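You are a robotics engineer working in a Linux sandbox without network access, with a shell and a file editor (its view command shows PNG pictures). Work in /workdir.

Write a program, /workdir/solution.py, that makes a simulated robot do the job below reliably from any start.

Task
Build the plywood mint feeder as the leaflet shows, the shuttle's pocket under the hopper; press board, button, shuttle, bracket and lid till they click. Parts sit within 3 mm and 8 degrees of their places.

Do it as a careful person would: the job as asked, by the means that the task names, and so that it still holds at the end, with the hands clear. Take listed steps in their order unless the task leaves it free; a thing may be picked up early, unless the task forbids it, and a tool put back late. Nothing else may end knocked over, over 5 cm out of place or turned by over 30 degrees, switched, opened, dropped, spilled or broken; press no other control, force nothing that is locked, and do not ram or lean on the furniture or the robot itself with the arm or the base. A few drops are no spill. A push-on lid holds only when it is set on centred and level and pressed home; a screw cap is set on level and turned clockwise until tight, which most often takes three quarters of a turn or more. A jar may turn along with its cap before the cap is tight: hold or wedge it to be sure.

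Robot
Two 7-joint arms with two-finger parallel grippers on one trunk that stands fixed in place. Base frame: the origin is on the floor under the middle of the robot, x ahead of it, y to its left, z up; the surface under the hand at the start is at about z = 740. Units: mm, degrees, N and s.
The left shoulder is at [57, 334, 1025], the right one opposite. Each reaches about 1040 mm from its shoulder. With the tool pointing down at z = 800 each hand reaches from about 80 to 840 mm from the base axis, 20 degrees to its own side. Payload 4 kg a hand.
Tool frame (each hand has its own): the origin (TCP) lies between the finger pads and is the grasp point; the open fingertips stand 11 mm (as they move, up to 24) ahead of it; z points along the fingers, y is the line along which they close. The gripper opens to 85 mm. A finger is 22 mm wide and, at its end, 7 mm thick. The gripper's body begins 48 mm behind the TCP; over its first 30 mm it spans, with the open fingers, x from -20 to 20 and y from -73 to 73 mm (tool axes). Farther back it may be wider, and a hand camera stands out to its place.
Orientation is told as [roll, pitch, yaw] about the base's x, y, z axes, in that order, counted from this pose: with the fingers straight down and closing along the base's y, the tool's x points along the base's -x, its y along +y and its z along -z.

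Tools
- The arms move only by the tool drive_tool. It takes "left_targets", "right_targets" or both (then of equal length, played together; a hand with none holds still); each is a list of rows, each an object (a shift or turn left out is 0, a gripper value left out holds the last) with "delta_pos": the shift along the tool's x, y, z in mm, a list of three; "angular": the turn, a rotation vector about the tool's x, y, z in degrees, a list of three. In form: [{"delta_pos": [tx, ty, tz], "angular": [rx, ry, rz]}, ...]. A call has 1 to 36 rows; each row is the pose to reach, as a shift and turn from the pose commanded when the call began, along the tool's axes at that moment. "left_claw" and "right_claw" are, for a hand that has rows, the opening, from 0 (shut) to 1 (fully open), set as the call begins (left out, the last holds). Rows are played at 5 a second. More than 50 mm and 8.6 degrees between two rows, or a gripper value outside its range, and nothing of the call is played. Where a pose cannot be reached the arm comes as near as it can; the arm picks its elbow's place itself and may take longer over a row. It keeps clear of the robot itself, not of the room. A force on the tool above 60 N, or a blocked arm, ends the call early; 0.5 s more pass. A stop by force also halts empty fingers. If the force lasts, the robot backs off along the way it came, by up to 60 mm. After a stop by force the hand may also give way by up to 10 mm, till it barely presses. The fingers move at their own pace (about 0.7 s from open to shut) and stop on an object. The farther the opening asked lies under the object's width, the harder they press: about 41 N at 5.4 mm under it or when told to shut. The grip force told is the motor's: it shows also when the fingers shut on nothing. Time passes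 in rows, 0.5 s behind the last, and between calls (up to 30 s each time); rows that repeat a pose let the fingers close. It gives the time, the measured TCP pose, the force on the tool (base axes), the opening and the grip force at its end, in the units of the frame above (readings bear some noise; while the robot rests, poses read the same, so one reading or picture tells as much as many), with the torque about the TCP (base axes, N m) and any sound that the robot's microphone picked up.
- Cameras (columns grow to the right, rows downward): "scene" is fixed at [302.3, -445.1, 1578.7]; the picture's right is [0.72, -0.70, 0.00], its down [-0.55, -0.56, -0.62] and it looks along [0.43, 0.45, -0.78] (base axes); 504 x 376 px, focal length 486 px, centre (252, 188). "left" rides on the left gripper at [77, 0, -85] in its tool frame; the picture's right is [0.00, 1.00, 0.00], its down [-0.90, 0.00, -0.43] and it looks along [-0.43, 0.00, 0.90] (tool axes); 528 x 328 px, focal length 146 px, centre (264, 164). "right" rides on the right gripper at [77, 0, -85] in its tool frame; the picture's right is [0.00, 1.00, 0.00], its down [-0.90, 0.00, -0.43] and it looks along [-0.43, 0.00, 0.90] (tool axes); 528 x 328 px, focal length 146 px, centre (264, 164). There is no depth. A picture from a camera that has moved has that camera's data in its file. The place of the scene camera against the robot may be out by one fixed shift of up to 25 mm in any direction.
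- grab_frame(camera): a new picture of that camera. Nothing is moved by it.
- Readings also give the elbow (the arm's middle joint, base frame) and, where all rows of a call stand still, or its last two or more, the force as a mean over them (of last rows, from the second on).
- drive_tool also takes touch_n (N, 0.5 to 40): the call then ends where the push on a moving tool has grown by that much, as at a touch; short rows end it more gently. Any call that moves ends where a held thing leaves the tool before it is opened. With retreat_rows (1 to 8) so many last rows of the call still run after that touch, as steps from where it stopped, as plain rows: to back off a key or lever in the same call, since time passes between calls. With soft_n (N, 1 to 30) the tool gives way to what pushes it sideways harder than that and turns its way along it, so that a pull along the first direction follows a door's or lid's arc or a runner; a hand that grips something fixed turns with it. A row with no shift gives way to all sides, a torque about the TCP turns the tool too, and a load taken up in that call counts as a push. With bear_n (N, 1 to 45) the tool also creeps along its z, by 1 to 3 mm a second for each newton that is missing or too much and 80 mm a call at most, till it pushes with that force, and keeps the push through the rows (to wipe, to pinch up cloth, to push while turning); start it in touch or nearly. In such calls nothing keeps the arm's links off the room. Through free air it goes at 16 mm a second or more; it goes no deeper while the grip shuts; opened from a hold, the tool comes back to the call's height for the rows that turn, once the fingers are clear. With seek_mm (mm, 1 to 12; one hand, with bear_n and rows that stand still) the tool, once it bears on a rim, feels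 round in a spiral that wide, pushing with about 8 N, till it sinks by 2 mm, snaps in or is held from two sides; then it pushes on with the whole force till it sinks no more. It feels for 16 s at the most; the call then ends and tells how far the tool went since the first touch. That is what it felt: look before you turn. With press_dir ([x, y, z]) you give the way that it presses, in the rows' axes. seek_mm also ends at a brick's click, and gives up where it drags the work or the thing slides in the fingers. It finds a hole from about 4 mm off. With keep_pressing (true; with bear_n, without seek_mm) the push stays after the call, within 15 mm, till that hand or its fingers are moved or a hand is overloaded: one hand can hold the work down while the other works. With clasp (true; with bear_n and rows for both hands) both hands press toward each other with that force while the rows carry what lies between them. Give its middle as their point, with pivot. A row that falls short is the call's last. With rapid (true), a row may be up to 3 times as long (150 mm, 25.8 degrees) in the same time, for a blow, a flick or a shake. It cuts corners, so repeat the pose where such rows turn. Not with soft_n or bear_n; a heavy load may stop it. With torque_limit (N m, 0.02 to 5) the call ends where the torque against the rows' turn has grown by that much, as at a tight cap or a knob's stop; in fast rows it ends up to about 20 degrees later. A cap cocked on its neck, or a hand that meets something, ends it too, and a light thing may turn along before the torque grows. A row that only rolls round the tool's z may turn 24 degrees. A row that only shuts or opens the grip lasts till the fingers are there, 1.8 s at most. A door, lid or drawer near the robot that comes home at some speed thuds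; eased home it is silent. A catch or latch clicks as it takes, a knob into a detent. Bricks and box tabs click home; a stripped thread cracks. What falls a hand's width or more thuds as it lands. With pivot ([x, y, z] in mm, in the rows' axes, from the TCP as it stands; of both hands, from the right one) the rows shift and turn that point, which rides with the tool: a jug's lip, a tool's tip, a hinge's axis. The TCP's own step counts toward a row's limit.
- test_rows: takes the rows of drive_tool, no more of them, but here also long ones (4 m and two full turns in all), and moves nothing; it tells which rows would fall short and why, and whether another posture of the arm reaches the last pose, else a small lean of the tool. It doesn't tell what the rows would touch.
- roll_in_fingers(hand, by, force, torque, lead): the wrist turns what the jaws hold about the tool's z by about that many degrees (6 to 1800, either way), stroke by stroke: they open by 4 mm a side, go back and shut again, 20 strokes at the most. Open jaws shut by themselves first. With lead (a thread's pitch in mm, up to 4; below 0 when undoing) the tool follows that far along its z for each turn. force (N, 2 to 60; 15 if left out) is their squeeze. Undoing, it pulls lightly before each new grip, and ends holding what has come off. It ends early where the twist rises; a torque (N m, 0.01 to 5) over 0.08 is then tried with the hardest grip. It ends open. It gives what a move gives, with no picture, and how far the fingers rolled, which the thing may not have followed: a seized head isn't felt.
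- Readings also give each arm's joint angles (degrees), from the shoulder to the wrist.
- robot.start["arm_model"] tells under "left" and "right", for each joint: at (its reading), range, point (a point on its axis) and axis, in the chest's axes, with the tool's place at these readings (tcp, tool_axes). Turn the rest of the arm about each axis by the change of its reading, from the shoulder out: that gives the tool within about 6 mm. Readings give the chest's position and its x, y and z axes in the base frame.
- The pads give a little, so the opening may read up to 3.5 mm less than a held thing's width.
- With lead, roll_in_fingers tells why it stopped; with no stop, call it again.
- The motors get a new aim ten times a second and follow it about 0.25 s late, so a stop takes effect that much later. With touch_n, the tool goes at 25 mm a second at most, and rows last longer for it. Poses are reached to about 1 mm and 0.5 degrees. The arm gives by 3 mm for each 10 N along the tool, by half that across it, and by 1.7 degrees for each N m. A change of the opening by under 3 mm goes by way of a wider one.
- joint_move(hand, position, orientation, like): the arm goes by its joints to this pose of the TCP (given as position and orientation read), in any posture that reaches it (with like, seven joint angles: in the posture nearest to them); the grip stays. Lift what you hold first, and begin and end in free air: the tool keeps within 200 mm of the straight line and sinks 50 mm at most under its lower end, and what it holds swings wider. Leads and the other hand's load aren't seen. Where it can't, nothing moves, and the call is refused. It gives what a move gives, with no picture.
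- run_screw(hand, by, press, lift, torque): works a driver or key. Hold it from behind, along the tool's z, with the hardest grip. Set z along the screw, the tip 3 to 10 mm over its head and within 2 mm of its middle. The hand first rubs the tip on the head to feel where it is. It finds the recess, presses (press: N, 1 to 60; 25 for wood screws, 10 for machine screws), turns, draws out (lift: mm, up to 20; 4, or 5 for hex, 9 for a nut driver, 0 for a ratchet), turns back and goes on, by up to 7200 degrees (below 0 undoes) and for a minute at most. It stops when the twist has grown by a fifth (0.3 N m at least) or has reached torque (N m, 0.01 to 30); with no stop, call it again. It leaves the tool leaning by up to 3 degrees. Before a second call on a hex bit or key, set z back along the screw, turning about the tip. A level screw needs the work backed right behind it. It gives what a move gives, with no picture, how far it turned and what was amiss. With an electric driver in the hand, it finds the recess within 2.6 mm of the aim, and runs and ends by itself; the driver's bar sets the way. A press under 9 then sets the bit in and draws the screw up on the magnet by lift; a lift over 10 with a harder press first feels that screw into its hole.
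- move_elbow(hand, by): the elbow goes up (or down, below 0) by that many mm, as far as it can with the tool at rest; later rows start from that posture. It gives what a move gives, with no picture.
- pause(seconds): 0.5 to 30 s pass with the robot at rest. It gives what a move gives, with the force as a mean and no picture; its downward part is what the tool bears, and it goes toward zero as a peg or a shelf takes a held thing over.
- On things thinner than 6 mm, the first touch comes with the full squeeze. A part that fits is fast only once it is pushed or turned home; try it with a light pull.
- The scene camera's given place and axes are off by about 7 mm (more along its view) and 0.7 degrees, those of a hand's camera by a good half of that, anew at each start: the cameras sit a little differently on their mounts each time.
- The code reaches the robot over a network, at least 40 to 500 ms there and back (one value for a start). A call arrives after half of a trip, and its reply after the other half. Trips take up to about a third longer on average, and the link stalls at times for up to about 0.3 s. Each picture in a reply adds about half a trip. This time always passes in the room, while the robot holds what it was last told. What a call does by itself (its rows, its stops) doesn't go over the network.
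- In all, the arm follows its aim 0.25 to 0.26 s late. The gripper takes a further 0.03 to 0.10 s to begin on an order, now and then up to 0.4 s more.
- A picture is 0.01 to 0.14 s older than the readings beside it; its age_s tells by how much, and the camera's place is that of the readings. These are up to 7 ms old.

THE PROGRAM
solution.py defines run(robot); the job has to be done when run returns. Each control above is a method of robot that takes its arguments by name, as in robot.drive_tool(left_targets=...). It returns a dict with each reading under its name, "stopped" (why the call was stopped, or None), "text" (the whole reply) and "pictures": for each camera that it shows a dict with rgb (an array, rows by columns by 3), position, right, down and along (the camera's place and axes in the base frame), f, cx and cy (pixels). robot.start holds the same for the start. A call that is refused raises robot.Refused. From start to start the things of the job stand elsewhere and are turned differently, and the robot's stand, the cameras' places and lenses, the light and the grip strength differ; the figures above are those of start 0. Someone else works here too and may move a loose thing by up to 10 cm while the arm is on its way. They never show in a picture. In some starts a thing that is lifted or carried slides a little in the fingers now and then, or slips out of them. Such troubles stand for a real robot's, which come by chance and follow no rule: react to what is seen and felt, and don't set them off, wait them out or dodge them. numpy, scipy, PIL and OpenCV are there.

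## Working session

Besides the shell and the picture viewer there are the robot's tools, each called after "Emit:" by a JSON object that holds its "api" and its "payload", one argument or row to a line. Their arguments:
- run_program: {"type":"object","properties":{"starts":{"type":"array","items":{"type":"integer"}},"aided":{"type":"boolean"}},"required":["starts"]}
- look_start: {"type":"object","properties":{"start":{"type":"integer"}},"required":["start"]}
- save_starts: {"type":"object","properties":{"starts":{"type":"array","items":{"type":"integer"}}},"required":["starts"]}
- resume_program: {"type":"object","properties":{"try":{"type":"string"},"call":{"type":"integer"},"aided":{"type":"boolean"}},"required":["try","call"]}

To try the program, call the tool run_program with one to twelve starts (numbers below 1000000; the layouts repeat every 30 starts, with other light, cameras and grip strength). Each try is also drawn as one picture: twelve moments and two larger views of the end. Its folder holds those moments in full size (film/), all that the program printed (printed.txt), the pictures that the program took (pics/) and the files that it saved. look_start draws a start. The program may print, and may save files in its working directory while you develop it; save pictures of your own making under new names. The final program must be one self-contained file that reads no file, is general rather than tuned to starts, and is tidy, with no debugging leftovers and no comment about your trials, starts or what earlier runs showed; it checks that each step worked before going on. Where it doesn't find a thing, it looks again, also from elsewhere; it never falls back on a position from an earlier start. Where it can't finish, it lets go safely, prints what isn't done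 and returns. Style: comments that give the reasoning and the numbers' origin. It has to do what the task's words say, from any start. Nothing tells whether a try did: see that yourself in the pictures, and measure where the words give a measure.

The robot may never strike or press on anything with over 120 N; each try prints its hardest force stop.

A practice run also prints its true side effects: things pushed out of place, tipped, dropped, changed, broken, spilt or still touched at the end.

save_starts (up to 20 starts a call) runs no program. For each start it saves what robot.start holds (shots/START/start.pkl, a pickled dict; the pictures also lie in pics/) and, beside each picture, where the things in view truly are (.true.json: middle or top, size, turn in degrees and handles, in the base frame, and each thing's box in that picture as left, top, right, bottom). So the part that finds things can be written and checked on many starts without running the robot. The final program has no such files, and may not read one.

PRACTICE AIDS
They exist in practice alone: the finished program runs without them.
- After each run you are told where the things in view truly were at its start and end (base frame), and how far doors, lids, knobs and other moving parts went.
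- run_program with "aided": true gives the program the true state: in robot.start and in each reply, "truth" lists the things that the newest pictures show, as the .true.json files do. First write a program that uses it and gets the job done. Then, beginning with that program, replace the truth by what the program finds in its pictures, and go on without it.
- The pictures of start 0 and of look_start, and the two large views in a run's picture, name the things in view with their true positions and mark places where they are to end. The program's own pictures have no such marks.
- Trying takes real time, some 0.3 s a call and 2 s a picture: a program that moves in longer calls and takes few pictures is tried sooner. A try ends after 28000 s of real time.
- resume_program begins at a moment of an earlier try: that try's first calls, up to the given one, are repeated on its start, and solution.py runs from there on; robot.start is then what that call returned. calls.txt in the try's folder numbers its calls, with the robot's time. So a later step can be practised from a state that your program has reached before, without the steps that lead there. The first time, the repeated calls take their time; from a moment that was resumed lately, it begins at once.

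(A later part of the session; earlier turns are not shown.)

```bash
cd /workdir && wc -l src/*.py dev/*.py && cat src/a_geom.py src/b_parts.py
```

```text
   227 src/a_geom.py
   211 src/b_parts.py
   294 src/c_vision.py
   265 src/d_search.py
   224 src/e_arm.py
   256 src/f_plan.py
   606 src/g_job.py
    14 dev/b1.py
    17 dev/br.py
    25 dev/br2.py
     9 dev/c1.py
    39 dev/c2.py
    16 dev/c3.py
    12 dev/c4.py
    57 dev/cad.py
    27 dev/cupfit.py
    22 dev/e1.py
    36 dev/e2.py
    22 dev/e3.py
    37 dev/e4.py
    50 dev/e5.py
    26 dev/e6.py
    10 dev/edit.py
   131 dev/fit0.py
    19 dev/g1.py
     9 dev/l1.py
    18 dev/l2.py
    50 dev/lib.py
    12 dev/m1.py
    32 dev/m2.py
    38 dev/p1.py
    20 dev/s1.py
    22 dev/s2.py
    14 dev/seated.py
     9 dev/sheet.py
    21 dev/sl2.py
    15 dev/slides.py
    16 dev/slips.py
    17 dev/stats.py
    43 dev/to.py
    15 dev/view.py
    15 dev/x1.py
    23 dev/x2.py
    35 dev/x3.py
     9 dev/x4.py
    38 dev/x5.py
    50 dev/xlib.py
    80 dev/z_debug.py
  3253 total
"""Builds the plywood mint feeder with two arms and their hand cameras.

Every thing on the mat has a small solid model. The models are matched to the pictures, first by
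colour and then by their edges, and the same models keep the hands clear of the work.
"""
import collections
import contextlib
import functools
import itertools
import math

import cv2
import numpy as np
from scipy import ndimage
from scipy.spatial import ConvexHull
from scipy.spatial.transform import Rotation

# ---------------------------------------------------------------------------
# Poses: 4 x 4 matrices, in mm and degrees
# ---------------------------------------------------------------------------

UP = np.array([0.0, 0.0, 1.0])
TOOL_DOWN = np.diag([-1.0, 1.0, -1.0, 1.0])  # the tool at orientation [0, 0, 0]


def shift(x=0.0, y=0.0, z=0.0):
    pose = np.eye(4)
    pose[:3, 3] = x, y, z
    return pose


def turn(x=0.0, y=0.0, z=0.0):
    """The rotation with this rotation vector."""
    pose = np.eye(4)
    pose[:3, :3] = cv2.Rodrigues(np.radians([x, y, z]))[0]
    return pose


def twist(six):
    return shift(*six[:3]) @ turn(*six[3:6])


def inv(pose):
    out = np.eye(4)
    out[:3, :3] = pose[:3, :3].T
    out[:3, 3] = -pose[:3, :3].T @ pose[:3, 3]
    return out


def apply(pose, points):
    return np.asarray(points, float) @ pose[:3, :3].T + pose[:3, 3]


def rotvec(pose):
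    return Rotation.from_matrix(pose[:3, :3]).as_rotvec(degrees=True)


def gap(a, b):
    """Distance and angle between two poses."""
    return np.linalg.norm(a[:3, 3] - b[:3, 3]), np.linalg.norm(rotvec(inv(a) @ b))


def heading(pose):
    return math.degrees(math.atan2(pose[1, 0], pose[0, 0]))


def lean(pose):
    """Angle between the pose's z and the vertical."""
    return math.degrees(math.acos(np.clip(pose[2, 2], -1, 1)))


def wrap(angle):
    return (angle + 180.0) % 360.0 - 180.0


def unit(v):
    return v / np.maximum(np.linalg.norm(v, axis=-1, keepdims=True), 1e-9)


def swing(a, b):
    """The shortest rotation that takes the unit vector a to b."""
    axis = np.cross(a, b)
    if np.linalg.norm(axis) < 1e-6:
        axis = np.cross(a, np.eye(3)[np.argmin(np.abs(a))])
    return turn(*(unit(axis) * math.degrees(math.acos(np.clip(np.dot(a, b), -1, 1)))))


def between(a, b, share):
    """The pose that share of the way from a to b."""
    out = a @ turn(*(rotvec(inv(a) @ b) * share))
    out[:3, 3] = a[:3, 3] + share * (b[:3, 3] - a[:3, 3])
    return out


# ---------------------------------------------------------------------------
# Shapes: convex solids with convex holes, which rays can be cast at
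# ---------------------------------------------------------------------------

MAT, WOOD, BURNT, ORANGE, RED, WHITE, BLUE, GREEN, BLACK, STEEL, GREY, GLASS, HAND = range(13)


def circle(radius, x=0.0, y=0.0, corners=24):
    """A polygon with the circle's mean radius."""
    angles = 2 * np.pi * np.arange(corners) / corners
    radius = radius * (1 + (np.pi / corners) ** 2 / 3)
    return np.c_[x + radius * np.cos(angles), y + radius * np.sin(angles)]


def rectangle(length, width, x=0.0, y=0.0, radius=0.0):
    points = []
    for k, (sx, sy) in enumerate(((1, 1), (-1, 1), (-1, -1), (1, -1))):
        for angle in np.radians(90 * k + np.linspace(0, 90, 5)) if radius else [0.0]:
            points.append((x + sx * (length / 2 - radius) + radius * np.cos(angle),
                           y + sy * (width / 2 - radius) + radius * np.sin(angle)))
    return np.array(points)


class Solid:
    """A convex outline (anticlockwise) drawn from z0 to z1, where it may have become another."""

    def __init__(self, outline, z0, z1, material=MAT, upper=None, side=None, holes=(), pose=None):
        pose = np.eye(4) if pose is None else pose
        count = len(outline)
        low = apply(pose, np.c_[outline, np.full(count, z0)])
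        high = apply(pose, np.c_[outline if upper is None else upper, np.full(count, z1)])
        low_next, high_next = np.roll(low, -1, 0), np.roll(high, -1, 0)
        sides = unit(np.cross(low_next - low + high_next - high, high - low))
        top = np.tile(pose[:3, 2], (count, 1))
        self.normals = np.r_[sides, -top[:1], top[:1]]
        self.offsets = (self.normals * np.r_[low, low[:1], high[:1]]).sum(1)
        self.side = material if side is None else side
        self.materials = np.r_[np.full(count, self.side), material, material]
        self.corners = np.r_[low, high]
        self.centre = self.corners.mean(0)
        self.radius = np.linalg.norm(self.corners - self.centre, axis=1).max()
        self.holes = holes
        # An edge is its two ends and the normals of the two faces that meet in it.
        self.edges = np.concatenate([np.stack([low, low_next, sides, -top], 1),
                                     np.stack([high, high_next, sides, top], 1),
                                     np.stack([low, high, sides, np.roll(sides, 1, 0)], 1)])
        for hole in holes:
            edges = hole.edges.copy()
            edges[:, 2] *= -1
            edges[2 * len(edges) // 3:, 3] *= -1
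            self.edges = np.r_[self.edges, edges]

    def span(self, origin, rays):
        """Where the rays enter and leave the convex body, and through which faces."""
        rate = rays @ self.normals.T
        rate[np.abs(rate) < 1e-9] = 1e-9
        reach = (self.offsets - self.normals @ origin) / rate
        entry, leave = np.where(rate < 0, reach, -1e9), np.where(rate > 0, reach, 1e9)
        face_in, face_out, rows = entry.argmax(1), leave.argmin(1), np.arange(len(rays))
        return entry[rows, face_in], leave[rows, face_out], face_in, face_out

    def cast(self, origin, rays):
        near, far, face, _ = self.span(origin, rays)
        normal, material = self.normals[face], self.materials[face]
        for hole in self.holes:
            hole_near, hole_far, _, face = hole.span(origin, rays)
            through = (hole_near <= near + 1e-3) & (hole_far > near)
            near = np.where(through, hole_far + 1e-3, near)
            normal[through], material[through] = -hole.normals[face[through]], self.side
        return np.where((near < far) & (near > 0), near, np.inf), normal, material

    def depth_of(self, points):
        """How far the points lie outside (below 0: inside); holes count as filled."""
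        return (points @ self.normals.T - self.offsets).max(1)


class Shape:
    def __init__(self, *solids):
        self.solids = solids
        self.edges = np.concatenate([s.edges for s in solids])
        self.corners = np.concatenate([s.corners for s in solids])
        self.low, self.high = self.corners.min(0), self.corners.max(0)
        self.centre = (self.low + self.high) / 2
        self.radius = np.linalg.norm(self.corners - self.centre, axis=1).max()

    def depth_of(self, points):
        return np.min([solid.depth_of(points) for solid in self.solids], axis=0)

    def surface(self, spacing):
        """Points on the surface; `spacing` tells how far apart, for a solid of a given radius."""
        points = [self.corners]
        for solid in self.solids:
            step = spacing(solid.radius)
            for a, b, c in solid.corners[ConvexHull(solid.corners).simplices]:
                count = int(max(np.linalg.norm(b - a), np.linalg.norm(c - a)) / step * 2) + 2
                s, t = np.mgrid[0:1:count * 1j, 0:1:count * 1j].reshape(2, -1, 1)
                face = (a + s * (b - a) + t * (c - a))[(s + t <= 1.001).ravel()]
                points.append(face[np.unique(np.round(face / step), axis=0, return_index=True)[1]])
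        points = np.concatenate(points)
        return points[np.unique(np.round(points / (0.75 * spacing(0))), axis=0, return_index=True)[1]]

    def skin(self):
        """Points close enough that nothing 6 mm thick passes between them."""
        return self.surface(lambda radius: 4.0 if radius < 30 else 6.0 if radius < 50 else 8.0)

    def fine_skin(self):
        return self.surface(lambda _: 2.0)


def cast(scene, origin, rays):
    """First hits of unit rays in a list of (shape, pose): distance, normal, material, list index."""
    distance, normal = np.full(len(rays), np.inf), np.tile(UP, (len(rays), 1))
    material, owner = np.full(len(rays), MAT), np.full(len(rays), -1)

    def aimed_at(body, start, directions):
        towards = body.centre - start
        return towards @ towards - np.maximum(directions @ towards, 0) ** 2 <= body.radius ** 2

    for index, (shape, pose) in enumerate(scene):
        start, local = apply(inv(pose), origin), rays @ pose[:3, :3]
        if not aimed_at(shape, start, local).any():
            continue
        for solid in shape.solids:
            rows = np.flatnonzero(aimed_at(solid, start, local))
            if len(rows):
                far, faces, stuff = solid.cast(start, local[rows])
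                first = far < distance[rows]
                rows = rows[first]
                distance[rows], normal[rows] = far[first], faces[first] @ pose[:3, :3].T
                material[rows], owner[rows] = stuff[first], index
    return distance, normal, material, owner


# ---------------------------------------------------------------------------
# The kit. Sizes are measured from close pictures of the parts, to about 0.3 mm. Each frame has
# its origin in the part's foot and its axes along those of the finished feeder.
# ---------------------------------------------------------------------------

ON_EDGE = turn(*[120 / 3 ** 0.5] * 3)  # draws an outline in the y-z plane, and its depth along x


def rod(radius, z0, z1, material=MAT, x=0.0, y=0.0, **more):
    return Solid(circle(radius, x, y, 24 if radius > 4 else 12), z0, z1, material, **more)


def block(length, width, z0, z1, material=MAT, x=0.0, y=0.0, radius=0.0, **more):
    return Solid(rectangle(length, width, x, y, radius), z0, z1, material, **more)


def outline_round(*point_lists):
    points = np.concatenate(point_lists)
    return points[ConvexHull(points).vertices]


def arc(radius, first, last, count, x=0.0, y=0.0):
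    angles = np.radians(np.linspace(first, last, count))
    return np.c_[x + radius * np.cos(angles), y + radius * np.sin(angles)]


GOOD, FAIR, POOR = 0.0, 1.5, 3.0  # what counts against a pinch


class Pinch:
    """Where the pads may close on a part: the middle between them, the line and the width.

    The fingertips go `depth` past the middle. With no line, any line across the part's z will do.
    A `thin` wall is squeezed with about half of the full force.
    """

    def __init__(self, middle, line, width, depth, cost=GOOD, thin=False):
        self.middle, self.width, self.depth = np.array(middle, float), width, depth
        self.line = None if line is None else np.array(line, float)
        self.cost, self.thin = cost, thin


class Kind:
    """A sort of thing: its shape, the colour that it is found by and how it can be gripped.

    `folds` is 0 for a round thing, 2 for one that is the same after a half turn, else 1.
    """

    def __init__(self, name, shape, colour, folds=1, pinches=(), rests=()):
        self.name, self.shape, self.colour, self.folds = name, shape, colour, folds
        self.pinches = pinches
        self.rests = rests or [np.eye(4)]  # as it is laid out; first, as on the bare mat

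    def weight(self):
        """Where its weight is, roughly."""
        steps = [np.linspace(a, b, 25) for a, b in zip(self.shape.low, self.shape.high)]
        cells = np.stack(np.meshgrid(*steps), -1).reshape(-1, 3)
        return cells[self.shape.depth_of(cells) < 0].mean(0)

    def falls(self):
        """The other ways it can come to lie: on the faces of its hull that its weight is over."""
        shape, weight = self.shape, self.weight
        faces = ConvexHull(shape.corners).equations
        heights = -(faces[:, :3] @ weight + faces[:, 3])
        downs, poses = [-UP], []
        for face, height in sorted(zip(faces, heights), key=lambda pair: pair[1]):
            down = face[:3]
            turns = range(0, 360, 360 // self.folds if self.folds else 5)
            same = np.array([apply(turn(z=angle), down) for angle in turns])
            if (faces[:, :3] @ (weight + height * down) + faces[:, 3]).max() < 0.05 \
                    and (same @ np.array(downs).T).max() < math.cos(math.radians(20)):
                downs.append(down)
                poses.append(shift(z=-face[3]) @ swing(down, -UP))
        return poses

    def leans(self):
        """Attitudes all round, some 30 degrees apart, for a thing that has fallen against another."""
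        spins = range(0, 360 // self.folds if self.folds else 1, 45)
        return [self.grounded(turn(y=angle) @ turn(z=spin))
                for angle in (25, 50, 75, 105, 130, 155) for spin in spins]

    def grounded(self, pose):
        """That attitude, with the middle over the origin and the lowest point at z = 0."""
        lowest = apply(pose, self.shape.corners)[:, 2].min()
        return shift(*-apply(pose, self.shape.centre)[:2], -lowest) @ pose


X_LINE, Y_LINE = (1, 0, 0), (0, 1, 0)

BASE = Kind("base", Shape(
    block(190, 140, 0, 15, WOOD, radius=8, side=BURNT,
          holes=[block(6.4, 32.4, 4, 15, x=x, y=34) for x in (-76, 76)]),
    rod(21, 15, 17, ORANGE, -31, 22, holes=[rod(19.3, 15, 17, x=-31, y=22)]),
    rod(15, 15, 25, BLACK, 52, -36, holes=[rod(10.8, 15, 25, x=52, y=-36)]),
    block(29, 18, 15, 59, ORANGE, 5.5, 53, holes=[block(24.5, 14, 49, 59, x=5.5, y=53)]),
    *[rod(radius, z0, z1, BLACK, x, y) for x in (-69, -7) for y in (-20, -52)
      for radius, z0, z1 in ((3.5, 15, 19), (1.3, 19, 23))]),
    WOOD, pinches=[Pinch((5.5, 53, 42), Y_LINE, 18, 12), Pinch((5.5, 53, 42), X_LINE, 29, 12, FAIR)])

BOARD = Kind("board", Shape(
    block(72, 54, 0, 1.6, BLACK,
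          holes=[rod(2.1, 0, 1.6, x=x, y=y) for x in (-31, 31) for y in (-16, 16)]),
    block(15.4, 12, 1.6, 8.2, STEEL, -29.8, -1.6),
    *[block(46.6, 6, 1.6, 10, BLACK, y=y) for y in (-23.8, 23.8)]),
    BLACK, pinches=[Pinch((x, 0, 4), Y_LINE, 54, 4, FAIR if x else GOOD) for x in (0, -16, 16)])

BUTTON = Kind("button", Shape(
    rod(10, 0, 10, BLACK), rod(15.3, 10, 17.6, BLACK), rod(11.6, 17.6, 20.5, RED),
    Solid(circle(11.6), 20.5, 23, RED, upper=circle(5))),
    RED, 0, [Pinch((0, 0, 14), None, 30.6, 2.5)])

# The glossy rim is as pale as the mat, and the edge of the floor inside never shows.
CUP = Kind("cup", Shape(
    Solid(circle(18), 0, 24.5, GREEN, upper=circle(21.9),
          holes=[Solid(circle(1), 2, 24.5, upper=circle(20.6))]),
    rod(22.3, 24.5, 30, MAT, side=GREEN, holes=[rod(20.6, 24.5, 30)])),
    GREEN, 0, [Pinch((0, 0, 26), None, 44.7, 6, thin=True)])

SERVO = Kind("servo", Shape(
    block(22.5, 12, 0, 22, BLUE), block(32, 12, 16.2, 18.1, BLUE),
    rod(5, 22, 29.5, BLUE, -5.5), rod(2.3, 29.5, 34, WHITE, -5.5)),
    BLUE, pinches=[Pinch((0, 0, 17), Y_LINE, 12, 4.5), Pinch((0, 0, 17), X_LINE, 32, 4.5, FAIR)])

WALL = Kind("wall", Shape(
    Solid(rectangle(58, 58, 0, 40), -3, 3, WOOD, side=BURNT, pose=ON_EDGE,
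          holes=[rod(11, -3, 3, y=40, pose=ON_EDGE)]),
    Solid(outline_round(rectangle(20, 6, 0, 72), rectangle(15.5, 9, 0, 73.5)), -3, 3, WOOD,
          side=BURNT, pose=ON_EDGE),
    Solid(rectangle(32, 11, 0, 5.5), -3, 3, WOOD, side=BURNT, pose=ON_EDGE)),
    WOOD, 2, [Pinch((0, 0, 62), X_LINE, 6, 8), Pinch((0, 0, 54), Y_LINE, 58, 8, FAIR)],
    # It can't stand on its tab, but does in the rack, whose slots end 4 mm over the mat.
    rests=[shift(z=3) @ turn(y=90), shift(z=4)])

DECK = Kind("deck", Shape(
    block(176, 58, 0, 6, WOOD, radius=5, side=BURNT,
          holes=[block(6.6, 20.6, 0, 6, x=-76), block(6.6, 20.6, 0, 6, x=76),
                 rod(12.5, 0, 6, x=-22, y=-4), rod(7, 0, 6, y=19)]),
    *[rod(2.9, 6, 14, WOOD, 58, y, side=BURNT) for y in (5, -13)]),
    WOOD, pinches=[Pinch((x, 0, 3), Y_LINE, 58, 5, FAIR if x else GOOD) for x in (0, -20, 20, -45, 45)],
    # It may lie on its 12 mm stand, or hang off it with an end or with a long side.
    rests=[np.eye(4), shift(z=12), shift(z=9) @ turn(y=6), shift(z=9) @ turn(y=-6),
           shift(z=10) @ turn(x=19), shift(z=10) @ turn(x=-19)])

SHUTTLE = Kind("shuttle", Shape(
    Solid(outline_round(arc(15.3, -148, -54, 9, 22, -23), arc(47.3, -46.3, 34.4, 14),
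                        arc(7.8, 115, 210, 8)), 0, 4.8, WHITE, holes=[rod(11.7, 0, 4.8, x=22, y=-23)]),
    rod(7.4, 4.8, 17.6, WHITE)),
    WHITE, pinches=[Pinch((0, 0, 12), None, 15, 5.5)])

BRACKET = Kind("bracket", Shape(
    rod(17.5, 7, 21, ORANGE, holes=[rod(15.5, 8, 21), rod(11.7, 7, 8.01)]),
    block(16, 34, 0, 20, ORANGE, 36, radius=2, holes=[rod(3.2, 0, 20, x=36, y=y) for y in (-9, 9)]),
    block(14, 14, 7, 16, ORANGE, 22.5)),
    ORANGE, pinches=[Pinch((36, 0, 12), Y_LINE, 34, 5.5)],
    rests=[shift(z=-4.4) @ turn(y=-8.5), np.eye(4)])  # the ring's weight tips it off its block

TUBE = Kind("tube", Shape(rod(14, 0, 60, GLASS), rod(14, 60, 71.5, GREEN), rod(14, 71.5, 85, GLASS)),
            GREEN, 0, [Pinch((0, 0, z), None, 28, 12, cost, True) for z, cost in ((62, GOOD), (45, FAIR))])

LID = Kind("lid", Shape(rod(16.7, 0, 11.8, RED)), RED, 0, [Pinch((0, 0, 6), None, 33.5, 5, thin=True)])

# Things that are no part of the feeder, and stay where they are.
LEAFLET = Kind("leaflet", Shape(
    Solid(np.array([(-96.0, 0), (96, 0), (39, 265)]), -210, 210, WHITE, pose=ON_EDGE)), WHITE)
RACK = Kind("rack", Shape(block(100, 68, 0, 15, GREY, radius=5)), GREY, 2)
STAND = Kind("deck stand", Shape(block(10, 38, 0, 12, GREY, -50), block(10, 38, 0, 12, GREY, 50),
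                                 block(90, 12, 0, 4, GREY)), GREY, 2)
PAD = Kind("bracket pad", Shape(block(26, 26, 0, 6.5, GREY)), GREY, 2)


# ---------------------------------------------------------------------------
# The hand, in its tool frame: the data sheet's figures, the rest measured from the other camera
# ---------------------------------------------------------------------------

def tip_reach(opening):
    """How far the fingertips stand ahead of the TCP: 11 mm open and 24 shut, on a 57 mm link."""
    return math.sqrt(57.15 ** 2 - (opening / 2 - 5.5) ** 2) - 32.6


@functools.lru_cache(None)
def hand_shape(opening):
    """The hand at a whole number of mm of opening. The first four solids are the two fingers."""
    inner, tip = opening / 2, tip_reach(opening)
    knee = (inner + 31, tip - 46)
    outer = math.hypot(60, 0.45 * inner)  # the outer links' elbows spread from 60 to 63 mm
    fingers, links = [], []
    for side in (1, -1):
        def plate(half, *corners):
            return Solid(outline_round(np.array(corners) * (side, 1)), -half, half, HAND, pose=ON_EDGE)

        fingers += [plate(11, (inner, tip), (inner + 7.5, tip), (inner + 7.5, tip - 38), (inner, tip - 38)),
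                    plate(11, (inner + 7.5, tip - 6), (inner + 14, tip - 8), (inner + 14, tip - 38),
                          (inner + 7.5, tip - 38))]
        links += [plate(14, (inner, tip - 38), (inner + 16, tip - 38), knee, (inner + 31, tip - 58),
                        (inner + 2, tip - 52)),
                  plate(20, (inner + 2, tip - 46), (inner + 16, tip - 44), (22, -78), (6, -84)),
                  plate(13, knee, (inner + 35, tip - 54), (outer + 6, -92), (30, -100),
                        (inner + 18, tip - 54))]
    palm = np.array([(20.0, -48), (-20, -48), (-41, -78), (-38, -100), (38, -100), (41, -78)])
    return Shape(*fingers, *links, Solid(outline_round(palm), -21, 21, HAND, pose=ON_EDGE),
                 rod(39, -190, -98, HAND), block(28, 36, -128, -78, HAND, -44))


# These ride behind or round the camera, so they are in the way but never in its picture.
WRIST = Shape(block(66, 46, -128, -79, HAND, 69), block(50, 112, -192, -124, HAND, 61),
              rod(47, -340, -190, HAND))
```

```bash
cd /workdir && cat src/e_arm.py src/f_plan.py
```

```text
# ---------------------------------------------------------------------------
# The arms
# ---------------------------------------------------------------------------

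UPPER_ARM, FOREARM, HAND_LENGTH = 421.0, 314.5, 309.5  # as the robot's arm model gives them


class Trouble(Exception):
    """A move or a step that did not go as meant."""


def clearance(points, things):
    """How near the points come to the things or the table; 30 mm stands for anything farther."""
    least = min(30.0, points[:, 2].min() - TABLE + 2)  # the table's height is sure, the rest to 2 mm
    low, high = points.min(0), points.max(0)
    for thing in things:
        shape = thing.kind.shape
        if np.linalg.norm(np.clip(thing.middle, low, high) - thing.middle) < shape.radius + least:
            local = apply(inv(thing.pose), points)
            local = local[((local > shape.low - 30) & (local < shape.high + 30)).all(1)]
            if len(local):
                least = min(least, shape.depth_of(local).min())
    return least


@functools.lru_cache(None)
def hand_points(opening):
    return np.r_[hand_shape(min(opening, 85)).skin, WRIST.skin[::2]]


def hand_at(pose, opening):
    """A hand, as a thing that is in the other hand's way."""
    return Thing(Kind("hand", Shape(*hand_shape(int(np.clip(opening, 0, 85))).solids, *WRIST.solids), HAND), pose)


def turned_apart(pose):
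    """The tool's orientation as a tilt (a rotation vector) on top of a yaw."""
    tilt = swing(-UP, pose[:3, 2])
    return rotvec(tilt), heading(inv(tilt) @ pose @ TOOL_DOWN)


def glide(a, b, laps):
    """Poses from a to b that turn about the vertical the short way, plus so many whole turns."""
    (tilt_a, yaw_a), (tilt_b, yaw_b) = turned_apart(a), turned_apart(b)
    spin = wrap(yaw_b - yaw_a) + 360 * laps
    count = math.ceil(max(gap(a, b)[0] / 30, (abs(spin) + np.linalg.norm(tilt_b - tilt_a)) / 7.5, 1))
    return [shift(*(a[:3, 3] + share * (b - a)[:3, 3])) @ turn(*(tilt_a + share * (tilt_b - tilt_a)))
            @ turn(z=yaw_a + share * spin) @ TOOL_DOWN for share in np.linspace(0, 1, count + 1)]


class Arm:
    """One arm with its hand and camera.

    `held` is the thing in the hand, `grip` its pose in the tool's frame and `width` the opening on
    it. `seen` is that pose as the hand's camera makes it out, to compare later pictures with.
    """

    def __init__(self, robot, side, sounds):
        self.robot, self.side, self.sign = robot, side, 1 if side == "left" else -1
        self.shoulder = np.array([60.0, 330.0 * self.sign, 1025.0])
        self.parking = self.own(420, 470, 1060, 60)
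        self.lens, self.sounds = Lens(), sounds
        self.held = self.grip = self.width = self.seen = None
        self.note(robot.start)
        self.mount = inv(self.pose) @ picture_pose(robot.start["pictures"][side])

    def own(self, x, y, z, yaw, tilt=0.0):
        """A pose that is given for the left arm, mirrored to this one's side."""
        return shift(x, y * self.sign, z) @ turn(z=yaw * self.sign) @ turn(y=-tilt) @ TOOL_DOWN

    def note(self, reply):
        self.pose = shift(*reply[self.side + "_position"])
        self.pose[:3, :3] = Rotation.from_euler("xyz", reply[self.side + "_orientation"], True).as_matrix()
        self.pose = self.pose @ TOOL_DOWN
        self.opening, self.joints = reply[self.side + "_opening"], reply[self.side + "_joint angles"]
        self.force = np.array(reply[self.side + "_contact_force"])
        self.grips = self.opening > 2 and reply[self.side + "_finger_force"] > 2
        if self.held:
            self.held.pose = self.pose @ self.grip
        return reply

    def call(self, control, **arguments):
        """Also counts the joints that are heard to snap home or to pop out."""
        try:
            reply = getattr(self.robot, control)(**arguments)
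        except self.robot.Refused as refusal:
            raise Trouble(str(refusal)) from refusal
        for sound in ("snap", "pop"):
            self.sounds[sound] += (reply.get("heard") or "").count(sound)
        dbg_call(control, reply)  #D
        return reply

    @property
    def load(self):
        """Points on the held thing, in the tool's frame."""
        return apply(self.grip, self.held.kind.shape.skin[::3]) if self.held else None

    def look(self):
        picture = self.call("grab_frame", camera=self.side)["pictures"][self.side]
        return View(picture, self.lens, picture_pose(picture) @ inv(self.mount), self.opening)

    # --- What the arm can reach ---

    def posture(self, pose):
        """The wrist's place and its three angles, with the elbow at its highest."""
        wrist = pose[:3, 3] - HAND_LENGTH * pose[:3, 2]
        span, along = np.linalg.norm(wrist - self.shoulder), unit(wrist - self.shoulder)
        over = unit(UP - along * along[2])
        bend = math.acos(np.clip((span ** 2 + FOREARM ** 2 - UPPER_ARM ** 2) / (2 * span * FOREARM), -1, 1))
        forearm = math.cos(bend) * along - math.sin(bend) * over
        under = -math.sin(bend) * along - math.cos(bend) * over
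        x, y, z = forearm @ pose[:3, :3]
        aside = math.atan2(pose[:3, 2] @ np.cross(forearm, under), pose[:3, 2] @ under)
        return wrist, span, *np.degrees([aside, math.acos(np.clip(z, -1, 1)), -self.sign * math.atan2(y, x)])

    def strain(self, pose):
        """How much of its room the arm uses up at this pose: over 1, the pose is ruled out.

        The bounds keep off the stretched arm (735 mm), the straight wrist, the joints' stops (175,
        117 and 175 degrees), the other arm's parking place and whatever stands beside the mat.
        """
        wrist, span, fifth, sixth, seventh = self.posture(pose)
        across = self.sign * np.array([wrist[1], pose[1, 3]])
        return max(abs(span - 520) / 198, abs(fifth) / 130, abs(sixth - 64) / 48, abs(seventh) / 160,
                   *np.abs(across - 180) / 390, (620 - wrist[0]) / 440)

    def route(self, start, end, things, load=None):
        """Poses that go up, across and down again, or None.

        The way across is 20 mm over whatever is under the hand and its load (points in the tool's
        frame), so that a part that slips has not far to fall. The leaflet and the other hand are too
        tall for that: where they are in the way, the hand first draws back from them.
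        """
        points = np.r_[hand_points(round(self.opening))[::6], hand_points(20)[::6], np.zeros((0, 3)) if load is None else load]
        tall = [thing for thing in things if thing.kind is LEAFLET or thing.kind.colour == HAND]
        floor = ndimage.grey_dilation(height_map([thing for thing in things if thing not in tall]), size=9) + 20
        backs = [shift(*(unit((self.shoulder - pose[:3, 3]) * (1, 0.5, 0)) * 130)) @ pose for pose in (start, end)]
        for stops in ([start, end], [start, backs[1], end], [start, backs[0], end], [start, *backs, end]):
            poses = []
            for a, b in zip(stops, stops[1:]):
                ways = [glide(a, b, laps) for laps in (0, -1, 1)]
                poses += min(ways, key=lambda way: np.abs(np.unwrap([self.posture(pose)[4] for pose in way],
                                                                    period=360)).max().round())[bool(poses):]
            placed = np.array([apply(pose, points) for pose in poses])
            heights = np.array([pose[2, 3] for pose in poses])
            heights += np.maximum(0, (floor[cell_of(placed)] - placed[..., 2]).max(1))
            if load is None:  # what it is on its way to may have been moved into its path
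                heights = np.maximum(heights, min(end[2, 3], TABLE + 180))
            # The arm cuts corners, so it climbs early and sinks late, and never dips between two humps.
            heights = ndimage.maximum_filter1d(heights, 3) if np.ptp(heights) < 150 else heights
            heights = np.minimum(np.maximum.accumulate(heights), np.maximum.accumulate(heights[::-1])[::-1])
            poses = [shift(z=height - pose[2, 3]) @ pose for pose, height in zip(poses, heights)]
            worst = max(1.0, self.strain(start), self.strain(end)) + 0.05
            nearest = min(10, *[clearance(apply(pose, points), tall) - 1 for pose in (start, end)])
            if all(self.strain(pose) < worst and clearance(apply(pose, points), tall) > nearest for pose in poses):
                return [poses[0], *poses, poses[-1], end, end]
        return None

    # --- Moves ---

    def drive(self, poses, opening=None, **options):
        """One call. Rows count from the pose as it was read, so that errors don't add up."""
        rows = [{"delta_pos": step[:3, 3].tolist(), "angular": rotvec(step).tolist()}
                for step in inv(self.pose) @ np.array(poses)]
        if opening is not None:
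            options[self.side + "_claw"] = float(np.clip(opening / 85, 0, 1))
        reply = self.note(self.call("drive_tool", **{self.side + "_targets": rows}, **options))
        dbg_reply(self, reply, options, poses[-1])  #D
        if self.held and (not self.grips or "left the tool" in (reply["stopped"] or "")):
            self.held.lost, self.held = True, None
            raise Trouble("the part left the fingers")
        return reply

    def follow(self, poses, stride=45.0, **options):
        """Goes through the poses in rows of `stride` mm and 8 degrees at most. Gives the last reply."""
        poses = list(poses)
        while True:
            rows = [self.pose]
            while poses and len(rows) <= 20:  # so that a call turns by less than half a turn
                distance, angle = gap(rows[-1], poses[0])
                count = math.ceil(max(distance / stride, angle / 8, 1e-3))
                rows.append(between(rows[-1], poses.pop(0) if count == 1 else poses[0], 1 / count))
            reply = self.drive(rows[1:], **options)
            if reply["stopped"] and "touch_n" in options:
                return reply
            distance, angle = gap(self.pose, rows[-1])
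            if reply["stopped"] or distance > 25 or angle > 5:
                raise Trouble(reply["stopped"] or f"the {self.side} hand fell short")
            if not poses:
                return reply

    def travel(self, target, things, opening=None):
        """Goes to the target without touching the things; the fingers open on the way up."""
        poses = self.route(self.pose, target, [thing for thing in things if thing is not self.held], self.load)
        if poses is None:
            raise Trouble(f"the {self.side} hand has no free way")
        if gap(self.pose, poses[0])[0] > 5:
            self.follow(poses[:2], 20 if self.held else 30)
        self.follow(poses[1:], 30 if self.held else 45, opening=opening)

    def fingers(self, opening):
        self.drive([self.pose], opening)

    def press(self, force, seconds, **options):
        """Creeps straight down till it bears with that force."""
        return self.drive([self.pose] * round(5 * seconds), bear_n=force,
                          press_dir=(-self.pose[2, :3]).tolist(), **options)

    def settle(self, target, within, pivot=(0, 0, 0)):
        """Brings a point of the tool over its place at the target, unless it touches something.

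        Each move ends some 0.5 mm astray and one under 0.7 mm is not made, so it tries a few times,
        going up and down by turns.
        """
        for _ in range(7):
            off = apply(target, pivot) - apply(self.pose, pivot)
            if np.linalg.norm(off[:2]) < within and abs(off[2]) < 2.5 and gap(self.pose, target)[1] < 0.7:
                return
            goal = shift(z=(0 if np.linalg.norm(off) > 1.2 else 1.2 if off[2] > 0 else -1.2)) @ target
            feel = {"touch_n": 5} if off[2] < -3 else {}
            if self.follow([goal, goal], 5 if feel else 20, **feel)["stopped"]:
                return


# ---------------------------------------------------------------------------
# Choosing grips and places
# ---------------------------------------------------------------------------

TAKE_PLAY, LEAVE_PLAY = 14, 8  # how much wider than a part the fingers are before and after


def twins(kind):
    """The turns about its z that leave a thing the same."""
    return [turn(z=angle) for angle in range(0, 360, 360 // kind.folds if kind.folds else 15)]


def reach_in(kind, pose, pinch, tool):
    """Takes a tool pose at the pinch's middle to where the pads lie well on it.

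    Tilted pads reach down with a corner, which goes next to the middle and no deeper than the
    fingertips would. The fingers end 1 mm over the part's lowest point, so as not to catch what it
    lies on.
    """
    tip, middle, depth = tip_reach(pinch.width - 2), tool[2, 3], pinch.depth
    tool = tool @ shift(max(0, 11 - depth) * np.clip(2 * tool[2, 0], -1, 1), 0, depth - tip)
    lowest = apply(tool, [(x, y * (pinch.width / 2 + 11), tip) for x in (-11, 11) for y in (-1, 1)])[:, 2]
    floor = max(TABLE, bottom_of(kind, pose)) + 1
    return shift(z=max(0, middle - depth - lowest.reshape(2, 2).mean(1).min(), floor - lowest.min())) @ tool


def proper_grasps(kind, pose):
    """(pinch, tool pose) for the pinches that are level within 7 degrees, at any tilt about their line."""
    level = heading(inv(pose)) if lean(pose) < 5 else math.degrees(math.atan2(pose[2, 1], pose[2, 0]))
    all_round = [turn(z=level + angle)[:3, 0] for angle in range(0, 360, 15)]
    for pinch in kind.pinches:
        for line in all_round if pinch.line is None else (pinch.line, -pinch.line):
            frame = shift(*pinch.middle)
            frame[:3, :3] = np.c_[np.cross(line, -UP), line, -UP]
            for tool in (pose @ frame @ turn(y=tilt) for tilt in range(0, 360, 15)):
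                if abs(tool[2, 1]) < 0.12 and tool[2, 2] < -0.35:
                    yield pinch, reach_in(kind, pose, pinch, tool)


def makeshift_pinch(points, tip):
    """The middle, width and cost of what pads hold that end at z = tip, or None. The points are on the
    part, from the pads' middle line and along the tool's axes.

    Each pad touches where the part stands out most. That must hardly change within 2.5 mm of the pad's
    rim, or the part is squeezed out, and the two places must face each other within 25 degrees.
    """
    inset = np.minimum(11 - np.abs(points[:, 0]), tip - points[:, 2])
    firm, across = points[inset > 2.5], points[inset > -1.5, 1]
    if len(firm) < 4 or not 4 < np.ptp(across) < 68:
        return None
    low, high = firm[:, 1].min(), firm[:, 1].max()
    one, other = firm[firm[:, 1] < low + 1], firm[firm[:, 1] > high - 1]
    skew = np.linalg.norm(one[:, None, ::2] - other[:, ::2], axis=2).min() / (high - low + 1e-3)
    if max(low - across.min(), across.max() - high) > 1.5 or skew > 0.47:
        return None
    hold = tip - max(one[:, 2].min(), other[:, 2].min())
    return np.array([0, (low + high) / 2, tip - hold]), high - low, 4 * skew + 8 / min(hold, 10)


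def makeshift_grasps(kind, pose):
    """(pinch, tool pose) for whatever the pads can get hold of, however the part lies.

    Such a hold is not exact enough to build with. It brings the part to where a proper one is free.
    """
    thin = kind.pinches[0].thin
    for yaw, tilt, roll in itertools.product(range(0, 360, 15), (-45, -25, 0, 25, 45), (-15, 0, 15)):
        frame = shift(*apply(pose, kind.weight)) @ turn(z=yaw) @ turn(y=tilt) @ turn(x=roll) @ TOOL_DOWN
        skin = apply(inv(frame) @ pose, kind.shape.fine_skin)
        for x in np.arange(round(skin[:, 0].min() / 10), skin[:, 0].max() / 10 + 0.5) * 10:
            points = skin[np.abs(skin[:, 0] - x) < 13] - (x, 0, 0)
            for tip in points[:, 2].min() + np.array([5, 8, 12, 17, 24, 32]) if len(points) else ():
                found = tip < points[:, 2].max() + 6 and makeshift_pinch(points, tip)
                if found:
                    middle, width, cost = found
                    middle = frame @ shift(x) @ shift(*middle)
                    depth = tip - found[0][2]
                    pinch = Pinch(apply(inv(pose), middle[:3, 3]), None, width, depth, POOR + cost + abs(x) / 40, thin)
                    yield pinch, middle @ shift(z=depth - tip_reach(width - 2))


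def pose_cost(arm, tool, opening, things):
    """What speaks against the hand coming straight down to this pose; infinite if it can't."""
    strain = max(arm.strain(tool), arm.strain(shift(z=70) @ tool))
    if strain > 1:
        return np.inf
    points = apply(tool, hand_points(round(opening)))
    room = clearance(points, things)
    if room > 1:
        sweep = np.concatenate([points[k::3] + UP * rise for k, rise in zip((0, 1, 2, 0, 1, 2), (6, 14, 25, 40, 60, 85))])
        room = min(room, clearance(sweep, things))
    return strain ** 4 + 4 / room + (lean(tool @ TOOL_DOWN) / 45) ** 2 if room > 1 else np.inf


class Move:
    """An arm is to take a thing by a pinch, with its tool at `take`, and to bring it to the pose `goal`."""

    def __init__(self, arm, thing, pinch, take):
        self.arm, self.thing, self.pinch, self.take = arm, thing, pinch, take
        self.held = inv(thing.pose) @ take  # the tool in the thing's frame
        self.cost, self.goal = pinch.cost, None

    @property
    def tilt(self):
        """That of the tool, once the thing is upright."""
        return lean(self.held @ TOOL_DOWN)

    @property
    def manner(self):
        """Moves that are alike in this would go wrong alike."""
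        return self.arm, self.thing, round(self.pinch.width / 8), *np.round(1.4 * self.take[:3, :3]).ravel()

    def leaning(self, angle):
        """The thing's attitude when it leans that far, to the side that takes the tool's tilt away."""
        return turn(*angle * unit(np.cross(self.held[:3, 2], -UP)))


def takes(arms, thing, grasps, things, failures):
    """The moves that take the thing with one of the grasps, the best first.

    The shutting fingers must meet nothing else. It counts against a move if it has failed before, or if
    the camera won't see the thing well: for others in front of it, or for looking down the clear tube.
    Of the many makeshift pinches, the best one that is free will do for each direction of the tool.
    """
    found, others, done = [], [other for other in things if other is not thing], set()
    for (pinch, tool), arm in itertools.product(sorted(grasps, key=lambda grasp: grasp[0].cost), arms):
        direction = (arm, tool[:3, :3].tobytes())
        cost = np.inf if direction in done else pose_cost(arm, tool, pinch.width + TAKE_PLAY, things)
        if cost < np.inf and clearance(apply(tool, hand_points(round(pinch.width))), others) > 0:
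            move, eye = Move(arm, thing, pinch, tool), (tool @ arm.mount)[:3, 3] + 35 * UP
            sight = thing.middle - eye
            hidden = cast(bodies(others), eye, unit(sight)[None])[0][0] < np.linalg.norm(sight) - 10
            end_on = thing.kind is TUBE and abs(unit(sight) @ thing.pose[:3, 2]) > math.cos(math.radians(12))
            move.cost += cost + 1.5 * hidden + 3 * end_on + 2 * failures[move.manner]
            found.append(move)
            if pinch.cost > POOR:
                done.add(direction)
    return sorted(found, key=lambda move: move.cost)


def best_move(moves, goals_for, things):
    """The best of the ways to take a thing, with the best of its goals, which come with their costs."""
    pairs = []
    for move in moves:
        arm, seventh = move.arm, move.arm.posture(move.take)[4]
        for cost, goal in goals_for(move):
            put = goal @ move.held
            strain = arm.strain(put) if put[2, 2] < -0.3 else np.inf
            if strain <= 1:
                pairs.append((move.cost + cost + abs(arm.posture(put)[4] - seventh) / 400, strain ** 4, move, goal, put))
    options, known = [], {}
    for cost, _, move, goal, put in sorted(pairs, key=lambda pair: pair[0] + pair[1]):
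        others = [thing for thing in things if thing is not move.thing]
        key = (move.arm, move.pinch, put.round(1).tobytes())
        if key not in known:
            if len(known) >= (150 if options else 1500):
                break
            known[key] = pose_cost(move.arm, put, move.pinch.width + LEAVE_PLAY, others)
        if known[key] < np.inf:
            options.append((cost + known[key], move, goal, put, others))
    for cost, move, goal, put, others in sorted(options, key=lambda option: option[0])[:40]:
        load = apply(inv(move.held), move.thing.kind.shape.skin[::3])
        if move.arm.route(move.take, put, others, load) and move.arm.route(move.arm.parking, move.take, things):
            move.goal = goal
            return move
    return None


def first_move(moves, goals_for, things):
    """Like best_move, but for many moves: those that cost more are only tried if the others fail."""
    dozens = (moves[first:first + 12] for first in range(0, len(moves), 12))
    return next(filter(None, (best_move(dozen, goals_for, things) for dozen in dozens)), None)


def room_map(things, area):
    """For each cell, how far it is from the mat's rim and from the things. Tall ones count as 40 mm
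    wider all round, since the hand's body has to pass them."""
    heights = height_map(things)
    low = ndimage.distance_transform_edt(area & (heights < TABLE + 1))
    tall = ndimage.distance_transform_edt(heights < TABLE + 40)
    return np.minimum(low * CELL, tall * CELL - 40)


def handy(arms, point):
    """How easily the arms' upright hands get there, as the worse one's strain."""
    costs = []
    for arm in arms:
        yaw = math.degrees(math.atan2(*(point - arm.shoulder)[1::-1]))
        costs.append(arm.strain(shift(*point) @ turn(z=yaw + 180) @ TOOL_DOWN))
    return max(costs)


def base_places(arms, base, things, area):
    """Free places for the base at which both hands reach all of the feeder, with their costs."""
    room = room_map([thing for thing in things if thing is not base and thing.seat is None], area)
    inside = np.mgrid[-95:96:10, -70:71:10, 0:1].reshape(3, -1).T
    marks = [(-76, 34, 130), (76, 34, 130), (-38, -36, 90), (52, -36, 90), (22, 30, 230)]
    poses = [shift(x, y, TABLE) @ turn(z=yaw) for x in range(360, 601, 20) for y in range(-140, 141, 20)
             for yaw in range(0, 360, 30)]
    places = []
    for pose in [base.pose, *poses]:
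        free = room[cell_of(apply(pose, inside))].min()
        if free > 6:
            strain = max(handy(arms, point) for point in apply(pose, marks))
            distance, angle = gap(pose, base.pose)
            if strain < 0.97:
                places.append((2 * strain ** 6 + 20 / min(free, 50) + distance / 400 + angle / 180, pose))
    return sorted(places, key=lambda place: place[0])


def spare_places(arms, thing, size, things, area):
    """Places with that much room all round, which one of the arms reaches easily, with their costs."""
    room = room_map([other for other in things if other is not thing], area)
    spots = []
    for x, y in itertools.product(range(300, 761, 20), range(-500, 501, 20)):
        point = np.array([x, y, TABLE + 60])
        free = room[cell_of(point)] - size
        strain = min(handy([arm], point) for arm in arms) if free > 12 else np.inf
        if strain < 0.93:
            spots.append((strain ** 6 + 30 / min(free, 60) + np.linalg.norm(point - thing.middle) / 400, point))
    chosen = []
    for cost, point in sorted(spots, key=lambda spot: spot[0]):
        if len(chosen) < 14 and all(np.linalg.norm(point - other) > 70 for _, other in chosen):
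            chosen.append((cost, point))
    return [(cost, shift(*point[:2], TABLE) @ turn(z=yaw)) for cost, point in chosen for yaw in range(0, 360, 30)]


def room_needed(kind, stays):
    """How far a thing reaches from its middle as it belongs on the mat, or else once it has toppled."""
    corners = apply(kind.grounded(kind.rests[0]), kind.shape.corners)
    return np.linalg.norm(corners[:, :2], axis=1).max() if stays else min(kind.shape.radius + 25, 2 * kind.shape.radius)


def best_drop(arm, goals, things):
    """The best of the goals, which come with their costs, for the thing that the arm holds."""
    others, options = [thing for thing in things if thing is not arm.held], []
    for cost, goal in goals:
        tool = goal @ inv(arm.grip)
        cost += pose_cost(arm, tool, arm.width + LEAVE_PLAY, others)
        options.append((cost + abs(arm.posture(tool)[4] - arm.posture(arm.pose)[4]) / 400, goal))
    for cost, goal in sorted(options, key=lambda option: option[0])[:40]:
        if cost < np.inf and arm.route(arm.pose, goal @ inv(arm.grip), others, arm.load):
            return goal
    return None


def prod_poses(arms, point, things, tilts):
    """The (arm, pose) at which the lowest edge of the shut fingertips is on that point, the best first.
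    A hand that leans to its own side keeps its arm out of the other's way."""
    options = []
    for arm, yaw, tilt in itertools.product(arms, range(0, 360, 15), tilts):
        tool = shift(*point) @ turn(z=yaw) @ turn(y=tilt) @ TOOL_DOWN @ shift(11 * np.sign(tilt), 0, -tip_reach(0))
        cost = pose_cost(arm, shift(z=10) @ tool, 0, things)
        options.append((cost + 2 * max(0, arm.sign * tool[1, 2] + 0.3), arm, tool))
    return [(arm, tool) for cost, arm, tool in sorted(options, key=lambda option: option[0]) if cost < np.inf]
```

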